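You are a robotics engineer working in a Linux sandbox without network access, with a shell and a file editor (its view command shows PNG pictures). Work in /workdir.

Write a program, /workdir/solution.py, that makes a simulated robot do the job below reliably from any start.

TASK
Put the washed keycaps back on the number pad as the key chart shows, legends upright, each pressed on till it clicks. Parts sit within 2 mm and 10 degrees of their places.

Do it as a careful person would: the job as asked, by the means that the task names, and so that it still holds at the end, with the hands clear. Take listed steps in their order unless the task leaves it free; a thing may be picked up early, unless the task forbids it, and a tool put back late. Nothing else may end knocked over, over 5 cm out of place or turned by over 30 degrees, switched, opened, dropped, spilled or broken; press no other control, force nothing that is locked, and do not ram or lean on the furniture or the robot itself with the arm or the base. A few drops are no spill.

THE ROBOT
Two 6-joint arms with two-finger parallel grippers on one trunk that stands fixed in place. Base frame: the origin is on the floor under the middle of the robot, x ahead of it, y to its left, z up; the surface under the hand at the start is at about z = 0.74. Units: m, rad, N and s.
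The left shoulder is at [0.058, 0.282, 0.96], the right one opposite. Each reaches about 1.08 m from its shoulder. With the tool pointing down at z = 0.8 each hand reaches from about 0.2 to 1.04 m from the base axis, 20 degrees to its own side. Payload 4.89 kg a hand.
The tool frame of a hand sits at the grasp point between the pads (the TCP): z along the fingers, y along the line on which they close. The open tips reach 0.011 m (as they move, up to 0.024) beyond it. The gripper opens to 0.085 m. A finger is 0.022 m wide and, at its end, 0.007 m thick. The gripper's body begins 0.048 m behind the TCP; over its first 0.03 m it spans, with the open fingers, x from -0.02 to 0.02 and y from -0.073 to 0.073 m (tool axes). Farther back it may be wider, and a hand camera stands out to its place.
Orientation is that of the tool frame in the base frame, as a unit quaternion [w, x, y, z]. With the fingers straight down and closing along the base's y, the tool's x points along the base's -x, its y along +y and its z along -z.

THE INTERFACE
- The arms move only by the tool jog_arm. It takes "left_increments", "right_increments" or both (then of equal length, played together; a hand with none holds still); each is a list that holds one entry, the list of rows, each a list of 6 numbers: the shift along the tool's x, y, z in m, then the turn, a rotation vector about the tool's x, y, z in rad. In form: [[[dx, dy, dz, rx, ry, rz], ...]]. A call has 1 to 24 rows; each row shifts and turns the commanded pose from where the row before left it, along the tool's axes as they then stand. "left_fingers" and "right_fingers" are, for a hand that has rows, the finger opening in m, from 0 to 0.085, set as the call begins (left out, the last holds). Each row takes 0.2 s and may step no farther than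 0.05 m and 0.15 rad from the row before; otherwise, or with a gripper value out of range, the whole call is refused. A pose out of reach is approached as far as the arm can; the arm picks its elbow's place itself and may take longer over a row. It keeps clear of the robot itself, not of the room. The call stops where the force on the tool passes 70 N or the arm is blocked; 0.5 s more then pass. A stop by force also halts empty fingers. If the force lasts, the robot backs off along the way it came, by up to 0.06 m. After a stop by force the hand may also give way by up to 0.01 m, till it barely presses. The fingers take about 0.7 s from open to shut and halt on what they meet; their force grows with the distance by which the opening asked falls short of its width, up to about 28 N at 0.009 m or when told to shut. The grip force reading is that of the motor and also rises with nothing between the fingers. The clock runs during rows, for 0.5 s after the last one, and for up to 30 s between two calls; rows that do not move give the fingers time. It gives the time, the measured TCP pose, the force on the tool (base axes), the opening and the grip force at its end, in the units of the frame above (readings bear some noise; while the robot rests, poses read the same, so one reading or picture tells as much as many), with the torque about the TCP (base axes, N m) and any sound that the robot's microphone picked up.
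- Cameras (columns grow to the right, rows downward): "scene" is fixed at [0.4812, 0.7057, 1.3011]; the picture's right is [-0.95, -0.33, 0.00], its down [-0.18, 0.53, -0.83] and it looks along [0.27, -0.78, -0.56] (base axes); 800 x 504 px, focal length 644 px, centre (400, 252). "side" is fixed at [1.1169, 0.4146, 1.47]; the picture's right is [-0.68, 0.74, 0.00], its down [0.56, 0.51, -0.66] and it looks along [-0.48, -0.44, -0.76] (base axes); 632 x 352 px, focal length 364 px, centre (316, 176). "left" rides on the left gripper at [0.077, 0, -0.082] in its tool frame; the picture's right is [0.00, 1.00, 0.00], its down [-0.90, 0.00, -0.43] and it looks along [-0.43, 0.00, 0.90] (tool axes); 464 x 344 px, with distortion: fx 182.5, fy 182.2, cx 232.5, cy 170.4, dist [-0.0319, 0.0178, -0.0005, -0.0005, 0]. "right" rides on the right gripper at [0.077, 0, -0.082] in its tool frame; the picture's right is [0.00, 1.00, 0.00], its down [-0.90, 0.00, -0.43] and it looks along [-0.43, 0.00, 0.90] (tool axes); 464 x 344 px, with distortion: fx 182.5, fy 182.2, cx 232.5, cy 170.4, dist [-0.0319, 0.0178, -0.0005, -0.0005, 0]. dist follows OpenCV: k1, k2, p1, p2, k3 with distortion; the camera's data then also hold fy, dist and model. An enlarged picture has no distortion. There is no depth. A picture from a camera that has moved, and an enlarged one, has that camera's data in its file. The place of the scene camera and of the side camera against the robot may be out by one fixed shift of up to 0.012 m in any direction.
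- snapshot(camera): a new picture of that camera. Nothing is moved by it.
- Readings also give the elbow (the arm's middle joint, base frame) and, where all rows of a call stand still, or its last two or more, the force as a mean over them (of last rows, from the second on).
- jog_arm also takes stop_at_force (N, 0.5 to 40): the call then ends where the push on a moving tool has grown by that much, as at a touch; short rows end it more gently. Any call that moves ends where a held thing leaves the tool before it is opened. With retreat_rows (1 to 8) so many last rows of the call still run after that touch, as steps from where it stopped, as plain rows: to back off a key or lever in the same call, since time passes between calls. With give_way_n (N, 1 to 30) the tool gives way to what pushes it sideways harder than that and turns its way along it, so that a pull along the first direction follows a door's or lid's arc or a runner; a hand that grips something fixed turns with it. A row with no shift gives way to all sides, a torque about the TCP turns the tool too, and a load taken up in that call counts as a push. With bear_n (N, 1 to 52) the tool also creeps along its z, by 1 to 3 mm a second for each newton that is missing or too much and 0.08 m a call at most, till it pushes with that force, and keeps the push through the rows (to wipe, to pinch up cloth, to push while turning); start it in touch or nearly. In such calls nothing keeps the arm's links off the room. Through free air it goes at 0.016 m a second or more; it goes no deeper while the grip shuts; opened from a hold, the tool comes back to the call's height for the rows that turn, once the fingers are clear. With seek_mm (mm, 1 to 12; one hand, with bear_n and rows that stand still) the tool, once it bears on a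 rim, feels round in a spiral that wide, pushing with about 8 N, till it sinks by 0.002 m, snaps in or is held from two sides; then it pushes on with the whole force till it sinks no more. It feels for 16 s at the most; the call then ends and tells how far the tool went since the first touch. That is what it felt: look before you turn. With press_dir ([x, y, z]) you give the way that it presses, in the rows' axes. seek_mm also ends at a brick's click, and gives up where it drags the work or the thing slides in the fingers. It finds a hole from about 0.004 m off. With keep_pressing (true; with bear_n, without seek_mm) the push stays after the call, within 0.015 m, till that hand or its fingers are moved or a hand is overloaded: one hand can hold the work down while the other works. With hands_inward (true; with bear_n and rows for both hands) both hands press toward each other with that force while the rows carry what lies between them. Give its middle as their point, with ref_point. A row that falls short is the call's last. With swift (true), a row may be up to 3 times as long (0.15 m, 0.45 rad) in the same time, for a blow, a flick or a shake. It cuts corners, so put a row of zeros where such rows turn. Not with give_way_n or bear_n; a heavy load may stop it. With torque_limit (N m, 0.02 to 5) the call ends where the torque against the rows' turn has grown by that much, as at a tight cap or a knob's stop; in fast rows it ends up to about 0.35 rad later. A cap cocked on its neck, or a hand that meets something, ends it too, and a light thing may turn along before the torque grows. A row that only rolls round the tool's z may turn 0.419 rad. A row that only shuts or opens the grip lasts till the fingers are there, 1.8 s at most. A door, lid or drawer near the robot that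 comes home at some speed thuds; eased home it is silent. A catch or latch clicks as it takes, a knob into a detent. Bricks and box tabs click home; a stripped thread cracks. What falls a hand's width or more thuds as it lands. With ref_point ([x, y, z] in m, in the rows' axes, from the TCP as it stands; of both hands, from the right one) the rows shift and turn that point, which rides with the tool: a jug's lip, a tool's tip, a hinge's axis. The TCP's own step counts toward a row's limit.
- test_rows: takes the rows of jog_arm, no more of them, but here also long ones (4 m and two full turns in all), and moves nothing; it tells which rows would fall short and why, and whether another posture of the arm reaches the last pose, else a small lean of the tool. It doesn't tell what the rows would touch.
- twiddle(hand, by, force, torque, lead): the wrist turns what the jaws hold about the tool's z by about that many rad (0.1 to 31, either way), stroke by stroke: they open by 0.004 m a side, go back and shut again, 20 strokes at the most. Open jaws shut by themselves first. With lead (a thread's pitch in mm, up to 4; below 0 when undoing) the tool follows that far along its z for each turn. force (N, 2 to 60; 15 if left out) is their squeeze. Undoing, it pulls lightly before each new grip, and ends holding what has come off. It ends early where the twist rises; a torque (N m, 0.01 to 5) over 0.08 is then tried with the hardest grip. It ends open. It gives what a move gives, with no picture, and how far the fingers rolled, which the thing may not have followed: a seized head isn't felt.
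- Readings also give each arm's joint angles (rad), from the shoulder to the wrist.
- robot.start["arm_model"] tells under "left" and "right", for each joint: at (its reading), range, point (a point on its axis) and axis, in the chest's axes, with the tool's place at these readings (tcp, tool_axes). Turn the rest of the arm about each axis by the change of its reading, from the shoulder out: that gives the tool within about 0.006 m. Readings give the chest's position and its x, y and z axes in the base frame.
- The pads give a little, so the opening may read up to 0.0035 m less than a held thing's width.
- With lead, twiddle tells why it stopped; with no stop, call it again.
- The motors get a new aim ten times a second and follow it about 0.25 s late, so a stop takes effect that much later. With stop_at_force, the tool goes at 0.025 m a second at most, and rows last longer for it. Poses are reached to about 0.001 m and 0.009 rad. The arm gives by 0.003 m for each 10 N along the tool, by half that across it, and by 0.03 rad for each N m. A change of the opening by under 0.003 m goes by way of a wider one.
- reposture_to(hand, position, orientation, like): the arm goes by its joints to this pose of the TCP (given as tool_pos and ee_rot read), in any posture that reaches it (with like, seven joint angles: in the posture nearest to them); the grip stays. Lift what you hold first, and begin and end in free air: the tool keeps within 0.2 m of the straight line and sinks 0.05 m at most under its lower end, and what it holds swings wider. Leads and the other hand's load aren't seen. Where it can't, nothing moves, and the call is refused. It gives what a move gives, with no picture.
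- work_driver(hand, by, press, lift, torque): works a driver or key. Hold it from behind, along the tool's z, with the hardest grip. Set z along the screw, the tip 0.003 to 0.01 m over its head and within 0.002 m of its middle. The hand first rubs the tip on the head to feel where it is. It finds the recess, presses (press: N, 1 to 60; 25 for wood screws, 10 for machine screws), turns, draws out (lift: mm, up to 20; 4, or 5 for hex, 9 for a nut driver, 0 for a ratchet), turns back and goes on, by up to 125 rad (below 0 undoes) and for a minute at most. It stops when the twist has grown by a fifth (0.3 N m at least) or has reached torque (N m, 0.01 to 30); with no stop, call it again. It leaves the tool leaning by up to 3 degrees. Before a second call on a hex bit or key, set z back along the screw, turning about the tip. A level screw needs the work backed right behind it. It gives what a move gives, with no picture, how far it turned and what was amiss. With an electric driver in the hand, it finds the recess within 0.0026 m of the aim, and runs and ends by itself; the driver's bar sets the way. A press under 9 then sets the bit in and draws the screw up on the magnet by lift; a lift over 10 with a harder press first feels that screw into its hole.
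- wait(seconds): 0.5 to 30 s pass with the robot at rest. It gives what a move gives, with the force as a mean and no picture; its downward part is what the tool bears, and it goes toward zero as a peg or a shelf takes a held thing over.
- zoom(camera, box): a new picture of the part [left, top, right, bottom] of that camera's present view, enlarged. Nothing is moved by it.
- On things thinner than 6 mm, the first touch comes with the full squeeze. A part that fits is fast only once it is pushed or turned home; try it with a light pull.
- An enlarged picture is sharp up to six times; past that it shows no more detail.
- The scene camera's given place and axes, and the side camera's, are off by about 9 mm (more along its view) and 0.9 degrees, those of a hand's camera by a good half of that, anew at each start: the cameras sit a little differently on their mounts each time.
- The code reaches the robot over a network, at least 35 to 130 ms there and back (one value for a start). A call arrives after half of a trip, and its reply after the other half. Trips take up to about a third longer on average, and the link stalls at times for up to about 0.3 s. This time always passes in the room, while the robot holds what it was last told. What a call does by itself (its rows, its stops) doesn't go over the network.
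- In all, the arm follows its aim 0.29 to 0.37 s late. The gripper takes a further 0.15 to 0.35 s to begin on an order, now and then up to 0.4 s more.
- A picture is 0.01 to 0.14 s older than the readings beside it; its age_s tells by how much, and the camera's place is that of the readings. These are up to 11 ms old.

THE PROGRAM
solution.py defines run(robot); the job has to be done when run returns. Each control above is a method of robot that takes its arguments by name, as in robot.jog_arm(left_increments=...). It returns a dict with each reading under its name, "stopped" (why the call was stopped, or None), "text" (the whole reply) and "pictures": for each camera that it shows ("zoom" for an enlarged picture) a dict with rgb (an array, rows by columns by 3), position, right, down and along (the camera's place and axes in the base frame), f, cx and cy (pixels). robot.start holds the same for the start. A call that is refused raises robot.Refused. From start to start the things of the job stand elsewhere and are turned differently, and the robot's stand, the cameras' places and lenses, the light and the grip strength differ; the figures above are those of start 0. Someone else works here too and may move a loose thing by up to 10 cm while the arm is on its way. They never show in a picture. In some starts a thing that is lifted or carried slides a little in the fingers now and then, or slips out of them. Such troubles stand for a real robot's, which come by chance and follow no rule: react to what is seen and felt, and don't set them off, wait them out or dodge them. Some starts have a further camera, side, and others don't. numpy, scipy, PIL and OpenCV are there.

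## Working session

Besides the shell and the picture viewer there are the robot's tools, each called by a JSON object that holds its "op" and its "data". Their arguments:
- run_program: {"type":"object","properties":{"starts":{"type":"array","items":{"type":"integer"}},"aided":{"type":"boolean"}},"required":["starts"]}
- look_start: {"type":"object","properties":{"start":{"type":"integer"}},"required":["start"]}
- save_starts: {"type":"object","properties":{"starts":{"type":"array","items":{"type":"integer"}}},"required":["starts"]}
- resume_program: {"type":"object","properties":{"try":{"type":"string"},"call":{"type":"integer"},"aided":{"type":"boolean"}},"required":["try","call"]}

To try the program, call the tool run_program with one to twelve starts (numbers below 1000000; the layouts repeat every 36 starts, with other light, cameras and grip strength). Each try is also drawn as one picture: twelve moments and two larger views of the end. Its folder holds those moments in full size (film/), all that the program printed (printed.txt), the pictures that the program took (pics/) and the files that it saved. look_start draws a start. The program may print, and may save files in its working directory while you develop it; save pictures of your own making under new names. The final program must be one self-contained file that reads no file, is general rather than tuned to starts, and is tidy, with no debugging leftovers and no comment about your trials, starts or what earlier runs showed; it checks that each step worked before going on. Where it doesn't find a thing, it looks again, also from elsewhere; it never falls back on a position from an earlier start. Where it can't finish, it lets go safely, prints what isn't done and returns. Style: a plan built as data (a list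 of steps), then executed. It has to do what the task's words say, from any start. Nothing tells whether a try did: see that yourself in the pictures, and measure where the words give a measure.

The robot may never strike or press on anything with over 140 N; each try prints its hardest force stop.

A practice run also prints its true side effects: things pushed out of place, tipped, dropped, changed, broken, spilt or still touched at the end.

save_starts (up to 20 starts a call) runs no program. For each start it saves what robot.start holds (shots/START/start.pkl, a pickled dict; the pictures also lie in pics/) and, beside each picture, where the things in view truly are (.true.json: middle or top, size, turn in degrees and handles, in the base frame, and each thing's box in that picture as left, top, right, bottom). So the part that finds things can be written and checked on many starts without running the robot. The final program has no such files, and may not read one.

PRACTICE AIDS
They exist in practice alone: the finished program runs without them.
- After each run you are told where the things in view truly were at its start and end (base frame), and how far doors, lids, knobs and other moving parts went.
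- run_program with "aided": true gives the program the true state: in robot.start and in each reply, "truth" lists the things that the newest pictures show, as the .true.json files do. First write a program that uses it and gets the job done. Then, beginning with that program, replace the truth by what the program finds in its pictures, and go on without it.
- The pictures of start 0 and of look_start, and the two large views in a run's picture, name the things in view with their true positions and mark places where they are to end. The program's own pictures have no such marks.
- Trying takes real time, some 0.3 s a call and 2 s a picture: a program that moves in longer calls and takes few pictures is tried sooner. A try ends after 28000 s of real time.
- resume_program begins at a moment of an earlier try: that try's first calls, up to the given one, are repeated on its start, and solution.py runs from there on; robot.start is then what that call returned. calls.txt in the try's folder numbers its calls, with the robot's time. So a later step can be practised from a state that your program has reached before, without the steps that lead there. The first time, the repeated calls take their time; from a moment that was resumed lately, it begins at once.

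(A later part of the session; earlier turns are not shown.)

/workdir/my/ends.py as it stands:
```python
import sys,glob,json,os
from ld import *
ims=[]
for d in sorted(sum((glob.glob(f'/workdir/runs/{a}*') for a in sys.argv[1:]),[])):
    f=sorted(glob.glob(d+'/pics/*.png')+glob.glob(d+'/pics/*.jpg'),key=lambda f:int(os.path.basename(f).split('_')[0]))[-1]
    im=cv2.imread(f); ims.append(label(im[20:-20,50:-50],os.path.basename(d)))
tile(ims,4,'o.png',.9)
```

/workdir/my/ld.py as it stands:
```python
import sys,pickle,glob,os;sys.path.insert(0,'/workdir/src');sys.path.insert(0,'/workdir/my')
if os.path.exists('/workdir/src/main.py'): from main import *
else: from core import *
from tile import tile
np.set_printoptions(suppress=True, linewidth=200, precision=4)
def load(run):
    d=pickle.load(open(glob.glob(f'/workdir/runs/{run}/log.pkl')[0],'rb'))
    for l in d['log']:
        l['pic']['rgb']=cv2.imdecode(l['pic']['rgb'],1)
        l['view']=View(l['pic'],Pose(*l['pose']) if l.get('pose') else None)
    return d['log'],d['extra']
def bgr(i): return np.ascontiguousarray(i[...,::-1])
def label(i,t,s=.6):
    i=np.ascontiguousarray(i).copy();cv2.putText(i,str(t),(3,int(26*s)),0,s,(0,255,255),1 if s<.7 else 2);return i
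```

{"op": "run_program", "data": {"starts": [757282,225250,442887,118512,649747,843654,77659,669369,73921,733790,246561,589182]}}

```text
start 757282: the program ran to its end; ended at 773 s after 423 calls; force stops 0; side effects: none; picture: runs/040_start757282/film.png
truly, at the start (base frame, m): num lock keycap middle [0.814, -0.073, 0.746], turned -116.0 degrees; divide keycap middle [0.938, 0.273, 0.746], turned -20.0 degrees; times keycap middle [0.834, -0.034, 0.746], turned -25.0 degrees; minus keycap middle [0.967, 0.225, 0.746], turned -96.0 degrees; one keycap middle [0.626, -0.021, 0.746], turned -74.0 degrees; two keycap middle [0.855, -0.136, 0.746], turned 38.0 degrees; three keycap middle [0.765, 0.123, 0.746], turned -38.0 degrees; four keycap middle [0.892, 0.112, 0.746], turned 119.0 degrees; five keycap middle [0.733, 0.082, 0.746], turned 26.0 degrees; six keycap middle [0.777, 0.206, 0.746], turned -51.0 degrees; seven keycap middle [0.7, 0.003, 0.746], turned 140.0 degrees; eight keycap middle [0.878, -0.238, 0.746], turned 90.0 degrees; nine keycap middle [0.72, -0.065, 0.746], turned -122.0 degrees; plus keycap middle [0.78, -0.16, 0.746], turned 58.0 degrees; enter keycap middle [0.77, 0.269, 0.746], turned 150.0 degrees; zero keycap middle [0.825, 0.127, 0.746], turned -116.0 degrees
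truly, at the end (base frame, m): num lock keycap middle [0.858, 0.069, 0.771], turned -90.0 degrees; divide keycap middle [0.858, 0.05, 0.771], turned -90.0 degrees; times keycap middle [0.858, 0.031, 0.771], turned -90.0 degrees; minus keycap middle [0.858, 0.012, 0.771], turned -91.0 degrees; one keycap middle [0.801, 0.069, 0.771], turned -91.0 degrees; two keycap middle [0.801, 0.05, 0.771], turned -92.0 degrees; three keycap middle [0.801, 0.031, 0.771], turned -91.0 degrees; four keycap middle [0.82, 0.069, 0.771], turned -90.0 degrees; five keycap middle [0.82, 0.05, 0.771], turned -90.0 degrees; six keycap middle [0.82, 0.031, 0.771], turned -89.0 degrees; seven keycap middle [0.839, 0.069, 0.771], turned -90.0 degrees; eight keycap middle [0.839, 0.05, 0.771], turned -90.0 degrees; nine keycap middle [0.839, 0.031, 0.771], turned -91.0 degrees; plus keycap middle [0.83, 0.012, 0.771], turned -90.0 degrees; enter keycap middle [0.792, 0.012, 0.771], turned -90.0 degrees; zero keycap middle [0.782, 0.059, 0.771], turned -90.0 degrees
All keycaps are clicked on.

start 225250: the program ran to its end; ended at 1179 s after 611 calls; force stops 0; side effects: none; picture: runs/040_start225250/film.png
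truly, at the start (base frame, m): num lock keycap middle [0.786, -0.121, 0.746], turned 81.0 degrees; divide keycap middle [0.625, 0.239, 0.746], turned 127.0 degrees; times keycap middle [0.85, -0.24, 0.746], turned -61.0 degrees; minus keycap middle [0.797, 0.247, 0.746], turned 38.0 degrees; one keycap middle [0.875, 0.13, 0.746], turned 163.0 degrees; two keycap middle [0.786, -0.082, 0.746], turned 21.0 degrees; three keycap middle [0.697, 0.002, 0.746], turned 49.0 degrees; four keycap middle [0.937, -0.018, 0.746], turned 41.0 degrees; five keycap middle [0.628, -0.171, 0.746], turned 93.0 degrees; six keycap middle [0.937, 0.177, 0.746], turned -8.0 degrees; seven keycap middle [0.872, 0.176, 0.746], turned 133.0 degrees; eight keycap middle [0.722, 0.258, 0.746], turned -97.0 degrees; nine keycap middle [0.908, -0.25, 0.746], turned -22.0 degrees; plus keycap middle [0.703, -0.147, 0.746], turned 155.0 degrees; enter keycap middle [0.65, 0.048, 0.746], turned -29.0 degrees; zero keycap middle [0.718, 0.153, 0.746], turned -106.0 degrees
truly, at the end (base frame, m): num lock keycap middle [0.859, 0.068, 0.771], turned -88.0 degrees; divide keycap middle [0.859, 0.049, 0.771], turned -88.0 degrees; times keycap middle [0.859, 0.03, 0.771], turned -90.0 degrees; minus keycap middle [0.859, 0.011, 0.771], turned -91.0 degrees; one keycap middle [0.801, 0.069, 0.771], turned -90.0 degrees; two keycap middle [0.801, 0.049, 0.771], turned -90.0 degrees; three keycap middle [0.801, 0.03, 0.771], turned -91.0 degrees; four keycap middle [0.821, 0.068, 0.771], turned -91.0 degrees; five keycap middle [0.82, 0.049, 0.771], turned -95.0 degrees; six keycap middle [0.82, 0.03, 0.771], turned -91.0 degrees; seven keycap middle [0.84, 0.068, 0.771], turned -90.0 degrees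; eight keycap middle [0.84, 0.049, 0.771], turned -89.0 degrees; nine keycap middle [0.84, 0.03, 0.771], turned -90.0 degrees; plus keycap middle [0.83, 0.011, 0.771], turned -90.0 degrees; enter keycap middle [0.792, 0.011, 0.771], turned -90.0 degrees; zero keycap middle [0.782, 0.059, 0.771], turned -90.0 degrees
put_on_stem Num did not work: stopped in row 18 (left hand): the held thing left the tool; the commanded pose is now the measured one
take Num did not work: the fingers did not get the cap
put_on_stem 9 did not work: stopped in row 15 (right hand): the held thing left the tool; the commanded pose is now the measured one
take 2 did not work: the cap is no longer as it was seen
put_on_stem 0 did not work: the cap has moved in the fingers
put_on_stem 0 did not work: stopped in row 7 (left hand): the held thing left the tool; the commanded pose is now the measured one
put_on_stem Enter did not work: stopped in row 8 (right hand): the held thing left the tool; the commanded pose is now the measured one
All keycaps are clicked on.

start 442887: the program ran to its end; ended at 990 s after 508 calls; force stops 0; side effects: none; picture: runs/040_start442887/film.png
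truly, at the start (base frame, m): num lock keycap middle [0.65, -0.014, 0.746], turned -95.0 degrees; divide keycap middle [0.731, 0.268, 0.746], turned 31.0 degrees; times keycap middle [0.915, 0.238, 0.746], turned 140.0 degrees; minus keycap middle [0.734, 0.14, 0.746], turned -88.0 degrees; one keycap middle [0.85, 0.189, 0.746], turned -124.0 degrees; two keycap middle [0.652, 0.063, 0.746], turned -70.0 degrees; three keycap middle [0.803, 0.16, 0.746], turned -175.0 degrees; four keycap middle [0.677, 0.168, 0.746], turned -67.0 degrees; five keycap middle [0.787, -0.151, 0.746], turned 40.0 degrees; six keycap middle [0.798, 0.2, 0.746], turned 43.0 degrees; seven keycap middle [0.932, 0.286, 0.746], turned 113.0 degrees; eight keycap middle [0.957, -0.023, 0.746], turned -123.0 degrees; nine keycap middle [0.848, -0.048, 0.746], turned -108.0 degrees; plus keycap middle [0.719, -0.007, 0.746], turned 19.0 degrees; enter keycap middle [0.737, 0.19, 0.746], turned 131.0 degrees; zero keycap middle [0.82, -0.09, 0.746], turned 170.0 degrees
truly, at the end (base frame, m): num lock keycap middle [0.858, 0.118, 0.771], turned -91.0 degrees; divide keycap middle [0.858, 0.099, 0.771], turned -89.0 degrees; times keycap middle [0.858, 0.08, 0.771], turned -89.0 degrees; minus keycap middle [0.858, 0.061, 0.771], turned -89.0 degrees; one keycap middle [0.801, 0.118, 0.771], turned -90.0 degrees; two keycap middle [0.801, 0.099, 0.771], turned -90.0 degrees; three keycap middle [0.801, 0.08, 0.771], turned -90.0 degrees; four keycap middle [0.82, 0.118, 0.771], turned -90.0 degrees; five keycap middle [0.82, 0.099, 0.771], turned -90.0 degrees; six keycap middle [0.82, 0.08, 0.771], turned -90.0 degrees; seven keycap middle [0.839, 0.118, 0.771], turned -90.0 degrees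; eight keycap middle [0.839, 0.099, 0.771], turned -90.0 degrees; nine keycap middle [0.839, 0.08, 0.771], turned -89.0 degrees; plus keycap middle [0.83, 0.061, 0.771], turned -90.0 degrees; enter keycap middle [0.792, 0.061, 0.771], turned -90.0 degrees; zero keycap middle [0.782, 0.109, 0.771], turned -90.0 degrees
put_on_stem 6 did not work: stopped in row 17 (left hand): the held thing left the tool; the commanded pose is now the measured one
put_on_stem + did not work: stopped in row 7 (left hand): the held thing left the tool; the commanded pose is now the measured one
All keycaps are clicked on.

start 118512: the program ran to its end; ended at 777 s after 420 calls; force stops 0; side effects: none; picture: runs/040_start118512/film.png
truly, at the start (base frame, m): num lock keycap middle [0.717, -0.088, 0.746], turned 136.0 degrees; divide keycap middle [0.686, 0.257, 0.746], turned -179.0 degrees; times keycap middle [0.869, -0.073, 0.746], turned -175.0 degrees; minus keycap middle [0.767, 0.261, 0.746], turned -158.0 degrees; one keycap middle [0.729, 0.314, 0.746], turned 148.0 degrees; two keycap middle [0.769, 0.313, 0.746], turned -112.0 degrees; three keycap middle [0.799, -0.022, 0.746], turned 136.0 degrees; four keycap middle [0.683, -0.015, 0.746], turned 127.0 degrees; five keycap middle [0.879, -0.172, 0.746], turned 39.0 degrees; six keycap middle [0.687, 0.044, 0.746], turned 92.0 degrees; seven keycap middle [0.94, 0.039, 0.746], turned 52.0 degrees; eight keycap middle [0.722, 0.096, 0.746], turned -39.0 degrees; nine keycap middle [0.651, -0.059, 0.746], turned -58.0 degrees; plus keycap middle [0.632, 0.289, 0.746], turned 49.0 degrees; enter keycap middle [0.708, 0.149, 0.746], turned 118.0 degrees; zero keycap middle [0.766, 0.196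, 0.746], turned 56.0 degrees
truly, at the end (base frame, m): num lock keycap middle [0.858, 0.119, 0.771], turned -90.0 degrees; divide keycap middle [0.858, 0.1, 0.771], turned -89.0 degrees; times keycap middle [0.858, 0.081, 0.771], turned -89.0 degrees; minus keycap middle [0.858, 0.062, 0.771], turned -91.0 degrees; one keycap middle [0.801, 0.119, 0.771], turned -90.0 degrees; two keycap middle [0.801, 0.1, 0.771], turned -91.0 degrees; three keycap middle [0.801, 0.081, 0.771], turned -90.0 degrees; four keycap middle [0.82, 0.119, 0.771], turned -91.0 degrees; five keycap middle [0.82, 0.1, 0.771], turned -90.0 degrees; six keycap middle [0.82, 0.081, 0.771], turned -90.0 degrees; seven keycap middle [0.839, 0.119, 0.771], turned -86.0 degrees; eight keycap middle [0.839, 0.1, 0.771], turned -90.0 degrees; nine keycap middle [0.839, 0.081, 0.771], turned -88.0 degrees; plus keycap middle [0.83, 0.062, 0.771], turned -91.0 degrees; enter keycap middle [0.792, 0.062, 0.771], turned -90.0 degrees; zero keycap middle [0.782, 0.109, 0.771], turned -90.0 degrees
take 2 did not work: the fingers did not get the cap
All keycaps are clicked on.

start 649747: the program ran to its end; ended at 827 s after 445 calls; force stops 0; side effects: none; picture: runs/040_start649747/film.png
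truly, at the start (base frame, m): num lock keycap middle [0.72, 0.046, 0.746], turned -115.0 degrees; divide keycap middle [0.939, 0.228, 0.746], turned -22.0 degrees; times keycap middle [0.755, -0.146, 0.746], turned -172.0 degrees; minus keycap middle [0.819, 0.141, 0.746], turned -45.0 degrees; one keycap middle [0.906, 0.03, 0.746], turned -135.0 degrees; two keycap middle [0.843, 0.235, 0.746], turned 123.0 degrees; three keycap middle [0.786, -0.104, 0.746], turned 122.0 degrees; four keycap middle [0.731, 0.152, 0.746], turned -118.0 degrees; five keycap middle [0.672, 0.161, 0.746], turned 113.0 degrees; six keycap middle [0.73, -0.06, 0.746], turned -23.0 degrees; seven keycap middle [0.846, -0.046, 0.746], turned 143.0 degrees; eight keycap middle [0.922, 0.125, 0.746], turned 120.0 degrees; nine keycap middle [0.686, -0.11, 0.746], turned 104.0 degrees; plus keycap middle [0.837, -0.132, 0.746], turned 19.0 degrees; enter keycap middle [0.771, 0.198, 0.746], turned -125.0 degrees; zero keycap middle [0.952, -0.12, 0.746], turned -95.0 degrees
truly, at the end (base frame, m): num lock keycap middle [0.859, 0.068, 0.771], turned -90.0 degrees; divide keycap middle [0.859, 0.049, 0.771], turned -90.0 degrees; times keycap middle [0.859, 0.03, 0.771], turned -90.0 degrees; minus keycap middle [0.859, 0.011, 0.771], turned -91.0 degrees; one keycap middle [0.801, 0.068, 0.771], turned -91.0 degrees; two keycap middle [0.801, 0.049, 0.771], turned -89.0 degrees; three keycap middle [0.801, 0.03, 0.771], turned -90.0 degrees; four keycap middle [0.82, 0.068, 0.771], turned -90.0 degrees; five keycap middle [0.82, 0.049, 0.771], turned -90.0 degrees; six keycap middle [0.82, 0.03, 0.771], turned -89.0 degrees; seven keycap middle [0.84, 0.068, 0.771], turned -90.0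 degrees; eight keycap middle [0.84, 0.049, 0.771], turned -91.0 degrees; nine keycap middle [0.84, 0.03, 0.771], turned -90.0 degrees; plus keycap middle [0.83, 0.011, 0.771], turned -90.0 degrees; enter keycap middle [0.792, 0.011, 0.771], turned -90.0 degrees; zero keycap middle [0.782, 0.059, 0.771], turned -90.0 degrees
All keycaps are clicked on.

start 843654: the program ran to its end; ended at 757 s after 387 calls; force stops 0; side effects: none; picture: runs/040_start843654/film.png
truly, at the start (base frame, m): num lock keycap middle [0.63, -0.07, 0.746], turned 68.0 degrees; divide keycap middle [0.687, 0.083, 0.746], turned 163.0 degrees; times keycap middle [0.81, -0.179, 0.746], turned -154.0 degrees; minus keycap middle [0.719, 0.222, 0.746], turned -71.0 degrees; one keycap middle [0.883, -0.078, 0.746], turned 2.0 degrees; two keycap middle [0.73, 0.12, 0.746], turned 43.0 degrees; three keycap middle [0.778, 0.23, 0.746], turned 11.0 degrees; four keycap middle [0.734, -0.108, 0.746], turned -43.0 degrees; five keycap middle [0.919, 0.054, 0.746], turned 42.0 degrees; six keycap middle [0.901, -0.02, 0.746], turned -13.0 degrees; seven keycap middle [0.838, -0.133, 0.746], turned -179.0 degrees; eight keycap middle [0.892, -0.116, 0.746], turned -88.0 degrees; nine keycap middle [0.854, 0.183, 0.746], turned -135.0 degrees; plus keycap middle [0.802, -0.07, 0.746], turned -106.0 degrees; enter keycap middle [0.736, -0.056, 0.746], turned 134.0 degrees; zero keycap middle [0.81, -0.239, 0.746], turned -62.0 degrees
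truly, at the end (base frame, m): num lock keycap middle [0.858, 0.069, 0.771], turned -90.0 degrees; divide keycap middle [0.858, 0.05, 0.771], turned -91.0 degrees; times keycap middle [0.858, 0.03, 0.771], turned -90.0 degrees; minus keycap middle [0.858, 0.011, 0.771], turned -90.0 degrees; one keycap middle [0.801, 0.069, 0.771], turned -91.0 degrees; two keycap middle [0.801, 0.05, 0.771], turned -90.0 degrees; three keycap middle [0.801, 0.03, 0.771], turned -90.0 degrees; four keycap middle [0.82, 0.069, 0.771], turned -89.0 degrees; five keycap middle [0.82, 0.05, 0.771], turned -90.0 degrees; six keycap middle [0.82, 0.03, 0.771], turned -90.0 degrees; seven keycap middle [0.839, 0.069, 0.771], turned -90.0 degrees; eight keycap middle [0.839, 0.05, 0.771], turned -91.0 degrees; nine keycap middle [0.839, 0.03, 0.771], turned -90.0 degrees; plus keycap middle [0.83, 0.011, 0.771], turned -90.0 degrees; enter keycap middle [0.792, 0.011, 0.771], turned -90.0 degrees; zero keycap middle [0.782, 0.059, 0.771], turned -90.0 degrees
All keycaps are clicked on.

start 77659: the program ran to its end; ended at 817 s after 437 calls; force stops 0; side effects: none; picture: runs/040_start77659/film.png
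truly, at the start (base frame, m): num lock keycap middle [0.805, -0.199, 0.746], turned 61.0 degrees; divide keycap middle [0.989, 0.081, 0.746], turned 12.0 degrees; times keycap middle [0.936, -0.178, 0.746], turned -131.0 degrees; minus keycap middle [0.728, 0.022, 0.746], turned -98.0 degrees; one keycap middle [0.75, 0.071, 0.746], turned 173.0 degrees; two keycap middle [0.783, -0.067, 0.746], turned 109.0 degrees; three keycap middle [0.779, 0.232, 0.746], turned 128.0 degrees; four keycap middle [0.978, -0.018, 0.746], turned -43.0 degrees; five keycap middle [0.801, -0.109, 0.746], turned -169.0 degrees; six keycap middle [0.788, 0.081, 0.746], turned 119.0 degrees; seven keycap middle [0.89, 0.117, 0.746], turned -14.0 degrees; eight keycap middle [0.681, -0.057, 0.746], turned -3.0 degrees; nine keycap middle [0.814, 0.17, 0.746], turned -70.0 degrees; plus keycap middle [0.844, 0.245, 0.746], turned -155.0 degrees; enter keycap middle [0.917, 0.201, 0.746], turned -177.0 degrees; zero keycap middle [0.873, -0.122, 0.746], turned -148.0 degrees
truly, at the end (base frame, m): num lock keycap middle [0.908, 0.068, 0.771], turned -92.0 degrees; divide keycap middle [0.908, 0.049, 0.771], turned -90.0 degrees; times keycap middle [0.908, 0.03, 0.771], turned -90.0 degrees; minus keycap middle [0.908, 0.011, 0.771], turned -87.0 degrees; one keycap middle [0.851, 0.069, 0.771], turned -91.0 degrees; two keycap middle [0.851, 0.049, 0.771], turned -88.0 degrees; three keycap middle [0.851, 0.03, 0.771], turned -90.0 degrees; four keycap middle [0.87, 0.069, 0.771], turned -90.0 degrees; five keycap middle [0.87, 0.049, 0.771], turned -89.0 degrees; six keycap middle [0.87, 0.03, 0.771], turned -90.0 degrees; seven keycap middle [0.889, 0.068, 0.771], turned -89.0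 degrees; eight keycap middle [0.889, 0.049, 0.771], turned -91.0 degrees; nine keycap middle [0.889, 0.03, 0.771], turned -90.0 degrees; plus keycap middle [0.88, 0.011, 0.771], turned -91.0 degrees; enter keycap middle [0.842, 0.011, 0.771], turned -90.0 degrees; zero keycap middle [0.832, 0.059, 0.771], turned -90.0 degrees
All keycaps are clicked on.

start 669369: the program ran to its end; ended at 1029 s after 533 calls; force stops 0; side effects: none; picture: runs/040_start669369/film.png
truly, at the start (base frame, m): num lock keycap middle [0.808, -0.137, 0.746], turned 29.0 degrees; divide keycap middle [0.819, 0.169, 0.746], turned -159.0 degrees; times keycap middle [0.727, 0.107, 0.746], turned 31.0 degrees; minus keycap middle [0.97, 0.16, 0.746], turned 109.0 degrees; one keycap middle [0.725, 0.065, 0.746], turned 38.0 degrees; two keycap middle [0.975, 0.047, 0.746], turned 46.0 degrees; three keycap middle [0.684, 0.242, 0.746], turned -32.0 degrees; four keycap middle [0.762, 0.269, 0.746], turned 155.0 degrees; five keycap middle [0.934, -0.227, 0.746], turned 30.0 degrees; six keycap middle [0.835, 0.212, 0.746], turned -128.0 degrees; seven keycap middle [0.69, -0.215, 0.746], turned 40.0 degrees; eight keycap middle [0.905, 0.171, 0.746], turned -149.0 degrees; nine keycap middle [0.725, 0.001, 0.746], turned -127.0 degrees; plus keycap middle [0.632, 0.115, 0.746], turned -48.0 degrees; enter keycap middle [0.955, -0.014, 0.746], turned -98.0 degrees; zero keycap middle [0.81, -0.054, 0.746], turned -161.0 degrees
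truly, at the end (base frame, m): num lock keycap middle [0.859, 0.069, 0.771], turned -90.0 degrees; divide keycap middle [0.859, 0.05, 0.771], turned -91.0 degrees; times keycap middle [0.859, 0.031, 0.771], turned -91.0 degrees; minus keycap middle [0.859, 0.012, 0.771], turned -91.0 degrees; one keycap middle [0.801, 0.069, 0.771], turned -90.0 degrees; two keycap middle [0.801, 0.05, 0.771], turned -91.0 degrees; three keycap middle [0.801, 0.031, 0.771], turned -90.0 degrees; four keycap middle [0.82, 0.069, 0.771], turned -90.0 degrees; five keycap middle [0.82, 0.05, 0.771], turned -90.0 degrees; six keycap middle [0.82, 0.031, 0.771], turned -90.0 degrees; seven keycap middle [0.84, 0.069, 0.771], turned -90.0 degrees; eight keycap middle [0.84, 0.05, 0.771], turned -90.0 degrees; nine keycap middle [0.84, 0.031, 0.771], turned -91.0 degrees; plus keycap middle [0.83, 0.012, 0.771], turned -90.0 degrees; enter keycap middle [0.792, 0.012, 0.771], turned -90.0 degrees; zero keycap middle [0.782, 0.059, 0.771], turned -90.0 degrees
put_on_stem 4 did not work: stopped in row 17 (left hand): the held thing left the tool; the commanded pose is now the measured one
put_on_stem 6 did not work: stopped in row 13 (left hand): the held thing left the tool; the commanded pose is now the measured one
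make_ready 6 did not work: the fingers did not get the cap
All keycaps are clicked on.

start 73921: the program ran to its end; ended at 957 s after 525 calls; force stops 0; side effects: none; picture: runs/040_start73921/film.png
truly, at the start (base frame, m): num lock keycap middle [0.874, -0.139, 0.746], turned -6.0 degrees; divide keycap middle [0.917, -0.078, 0.746], turned -69.0 degrees; times keycap middle [1.044, -0.135, 0.746], turned -5.0 degrees; minus keycap middle [0.969, -0.048, 0.746], turned -2.0 degrees; one keycap middle [0.741, -0.057, 0.746], turned -48.0 degrees; two keycap middle [0.691, 0.199, 0.746], turned -37.0 degrees; three keycap middle [0.802, 0.175, 0.746], turned 179.0 degrees; four keycap middle [0.763, 0.302, 0.746], turned 172.0 degrees; five keycap middle [0.76, 0.228, 0.746], turned -171.0 degrees; six keycap middle [0.953, 0.17, 0.746], turned 97.0 degrees; seven keycap middle [0.708, -0.125, 0.746], turned 57.0 degrees; eight keycap middle [0.873, 0.172, 0.746], turned -118.0 degrees; nine keycap middle [0.83, -0.094, 0.746], turned -12.0 degrees; plus keycap middle [1.004, 0.079, 0.746], turned -59.0 degrees; enter keycap middle [0.823, -0.027, 0.746], turned 169.0 degrees; zero keycap middle [0.715, 0.238, 0.746], turned 10.0 degrees
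truly, at the end (base frame, m): num lock keycap middle [0.908, 0.119, 0.771], turned -90.0 degrees; divide keycap middle [0.908, 0.1, 0.771], turned -90.0 degrees; times keycap middle [0.908, 0.081, 0.771], turned -90.0 degrees; minus keycap middle [0.908, 0.061, 0.771], turned -90.0 degrees; one keycap middle [0.851, 0.119, 0.771], turned -90.0 degrees; two keycap middle [0.851, 0.1, 0.771], turned -90.0 degrees; three keycap middle [0.851, 0.081, 0.771], turned -90.0 degrees; four keycap middle [0.87, 0.119, 0.771], turned -89.0 degrees; five keycap middle [0.87, 0.1, 0.771], turned -91.0 degrees; six keycap middle [0.87, 0.081, 0.771], turned -90.0 degrees; seven keycap middle [0.889, 0.119, 0.771], turned -91.0 degrees; eight keycap middle [0.889, 0.1, 0.771], turned -90.0 degrees; nine keycap middle [0.889, 0.081, 0.771], turned -91.0 degrees; plus keycap middle [0.88, 0.061, 0.771], turned -90.0 degrees; enter keycap middle [0.842, 0.061, 0.771], turned -91.0 degrees; zero keycap middle [0.832, 0.109, 0.771], turned -90.0 degrees
make_ready Num did not work: stopped in row 11 (right hand): the held thing left the tool; the commanded pose is now the measured one
make_ready / did not work: stopped in row 7 (right hand): the held thing left the tool; the commanded pose is now the measured one
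take 7 did not work: the fingers did not get the cap
put_on_stem 4 did not work: stopped in row 14 (left hand): the held thing left the tool; the commanded pose is now the measured one
put_on_stem Del did not work: stopped in row 9 (left hand): the held thing left the tool; the commanded pose is now the measured one
put_on_stem Del did not work: stopped in row 9 (left hand): the held thing left the tool; the commanded pose is now the measured one
All keycaps are clicked on.

start 733790: the program ran to its end; ended at 750 s after 402 calls; force stops 0; side effects: none; picture: runs/040_start733790/film.png
truly, at the start (base frame, m): num lock keycap middle [0.712, 0.004, 0.746], turned 43.0 degrees; divide keycap middle [0.843, 0.212, 0.746], turned 158.0 degrees; times keycap middle [0.913, 0.016, 0.746], turned 16.0 degrees; minus keycap middle [0.66, -0.036, 0.746], turned -80.0 degrees; one keycap middle [0.669, 0.147, 0.746], turned 42.0 degrees; two keycap middle [0.868, -0.13, 0.746], turned 31.0 degrees; three keycap middle [0.855, 0.271, 0.746], turned -108.0 degrees; four keycap middle [0.715, -0.206, 0.746], turned 171.0 degrees; five keycap middle [0.669, 0.23, 0.746], turned 68.0 degrees; six keycap middle [0.905, 0.176, 0.746], turned 17.0 degrees; seven keycap middle [0.87, -0.063, 0.746], turned -98.0 degrees; eight keycap middle [0.779, -0.094, 0.746], turned 157.0 degrees; nine keycap middle [0.935, -0.055, 0.746], turned -177.0 degrees; plus keycap middle [0.748, 0.119, 0.746], turned 91.0 degrees; enter keycap middle [0.776, 0.202, 0.746], turned -17.0 degrees; zero keycap middle [0.676, -0.111, 0.746], turned 135.0 degrees
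truly, at the end (base frame, m): num lock keycap middle [0.858, 0.069, 0.771], turned -90.0 degrees; divide keycap middle [0.858, 0.05, 0.771], turned -90.0 degrees; times keycap middle [0.858, 0.031, 0.771], turned -90.0 degrees; minus keycap middle [0.858, 0.012, 0.771], turned -89.0 degrees; one keycap middle [0.801, 0.069, 0.771], turned -90.0 degrees; two keycap middle [0.801, 0.05, 0.771], turned -90.0 degrees; three keycap middle [0.801, 0.03, 0.771], turned -91.0 degrees; four keycap middle [0.82, 0.069, 0.771], turned -90.0 degrees; five keycap middle [0.82, 0.05, 0.771], turned -90.0 degrees; six keycap middle [0.82, 0.031, 0.771], turned -90.0 degrees; seven keycap middle [0.839, 0.069, 0.771], turned -89.0 degrees; eight keycap middle [0.839, 0.05, 0.771], turned -90.0 degrees; nine keycap middle [0.839, 0.031, 0.771], turned -90.0 degrees; plus keycap middle [0.83, 0.011, 0.771], turned -90.0 degrees; enter keycap middle [0.792, 0.011, 0.771], turned -90.0 degrees; zero keycap middle [0.782, 0.059, 0.771], turned -90.0 degrees
take 7 did not work: the fingers did not get the cap
All keycaps are clicked on.

start 246561: the program ran to its end; ended at 764 s after 409 calls; force stops 0; side effects: none; picture: runs/040_start246561/film.png
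truly, at the start (base frame, m): num lock keycap middle [0.776, -0.15, 0.746], turned -69.0 degrees; divide keycap middle [0.897, 0.135, 0.746], turned -109.0 degrees; times keycap middle [0.825, -0.048, 0.746], turned 52.0 degrees; minus keycap middle [0.806, 0.142, 0.746], turned -42.0 degrees; one keycap middle [0.659, -0.026, 0.746], turned 53.0 degrees; two keycap middle [0.843, -0.168, 0.746], turned -85.0 degrees; three keycap middle [1.027, 0.238, 0.746], turned 170.0 degrees; four keycap middle [0.696, 0.219, 0.746], turned 19.0 degrees; five keycap middle [0.708, -0.003, 0.746], turned -78.0 degrees; six keycap middle [0.67, 0.267, 0.746], turned 15.0 degrees; seven keycap middle [0.863, 0.178, 0.746], turned -32.0 degrees; eight keycap middle [0.646, -0.121, 0.746], turned -56.0 degrees; nine keycap middle [0.811, 0.247, 0.746], turned -119.0 degrees; plus keycap middle [0.701, 0.156, 0.746], turned -124.0 degrees; enter keycap middle [0.717, 0.073, 0.746], turned -157.0 degrees; zero keycap middle [0.718, -0.247, 0.746], turned 9.0 degrees
truly, at the end (base frame, m): num lock keycap middle [0.859, 0.068, 0.771], turned -90.0 degrees; divide keycap middle [0.859, 0.049, 0.771], turned -90.0 degrees; times keycap middle [0.859, 0.03, 0.771], turned -92.0 degrees; minus keycap middle [0.858, 0.011, 0.771], turned -90.0 degrees; one keycap middle [0.801, 0.069, 0.771], turned -90.0 degrees; two keycap middle [0.801, 0.049, 0.771], turned -90.0 degrees; three keycap middle [0.801, 0.03, 0.771], turned -89.0 degrees; four keycap middle [0.821, 0.068, 0.771], turned -90.0 degrees; five keycap middle [0.82, 0.049, 0.771], turned -91.0 degrees; six keycap middle [0.82, 0.03, 0.771], turned -90.0 degrees; seven keycap middle [0.84, 0.068, 0.771], turned -90.0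 degrees; eight keycap middle [0.84, 0.049, 0.771], turned -90.0 degrees; nine keycap middle [0.839, 0.03, 0.771], turned -90.0 degrees; plus keycap middle [0.83, 0.011, 0.771], turned -90.0 degrees; enter keycap middle [0.792, 0.011, 0.771], turned -90.0 degrees; zero keycap middle [0.782, 0.059, 0.771], turned -90.0 degrees
All keycaps are clicked on.

start 589182: the program ran to its end; ended at 748 s after 416 calls; force stops 0; side effects: none; picture: runs/040_start589182/film.png
truly, at the start (base frame, m): num lock keycap middle [0.853, 0.18, 0.746], turned -54.0 degrees; divide keycap middle [0.921, 0.113, 0.746], turned 153.0 degrees; times keycap middle [0.643, -0.134, 0.746], turned -30.0 degrees; minus keycap middle [0.641, 0.087, 0.746], turned -75.0 degrees; one keycap middle [0.713, -0.005, 0.746], turned -153.0 degrees; two keycap middle [0.759, -0.096, 0.746], turned 163.0 degrees; three keycap middle [0.738, 0.048, 0.746], turned 149.0 degrees; four keycap middle [0.703, 0.239, 0.746], turned -113.0 degrees; five keycap middle [0.861, -0.096, 0.746], turned 103.0 degrees; six keycap middle [0.67, 0.007, 0.746], turned 134.0 degrees; seven keycap middle [0.712, -0.216, 0.746], turned -91.0 degrees; eight keycap middle [0.718, -0.066, 0.746], turned 161.0 degrees; nine keycap middle [0.768, 0.123, 0.746], turned -89.0 degrees; plus keycap middle [0.813, -0.103, 0.746], turned -135.0 degrees; enter keycap middle [0.652, 0.153, 0.746], turned 157.0 degrees; zero keycap middle [0.913, -0.109, 0.746], turned -147.0 degrees
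truly, at the end (base frame, m): num lock keycap middle [0.859, 0.069, 0.771], turned -91.0 degrees; divide keycap middle [0.859, 0.049, 0.771], turned -87.0 degrees; times keycap middle [0.859, 0.03, 0.771], turned -92.0 degrees; minus keycap middle [0.859, 0.011, 0.771], turned -89.0 degrees; one keycap middle [0.801, 0.069, 0.771], turned -86.0 degrees; two keycap middle [0.801, 0.049, 0.771], turned -90.0 degrees; three keycap middle [0.801, 0.03, 0.771], turned -91.0 degrees; four keycap middle [0.82, 0.069, 0.771], turned -88.0 degrees; five keycap middle [0.82, 0.049, 0.771], turned -90.0 degrees; six keycap middle [0.82, 0.03, 0.771], turned -89.0 degrees; seven keycap middle [0.84, 0.069, 0.771], turned -90.0 degrees; eight keycap middle [0.84, 0.049, 0.771], turned -90.0 degrees; nine keycap middle [0.84, 0.03, 0.771], turned -87.0 degrees; plus keycap middle [0.83, 0.011, 0.771], turned -90.0 degrees; enter keycap middle [0.792, 0.011, 0.771], turned -91.0 degrees; zero keycap middle [0.782, 0.059, 0.771], turned -88.0 degrees
All keycaps are clicked on.
```

```bash
cd /workdir; md5sum solution.py src/main.py; wc -l solution.py; cd my; python3 ends.py 040
```

```text
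c05762a787de4c823e30e44b3ba066d5  solution.py
c05762a787de4c823e30e44b3ba066d5  src/main.py
1372 solution.py
```

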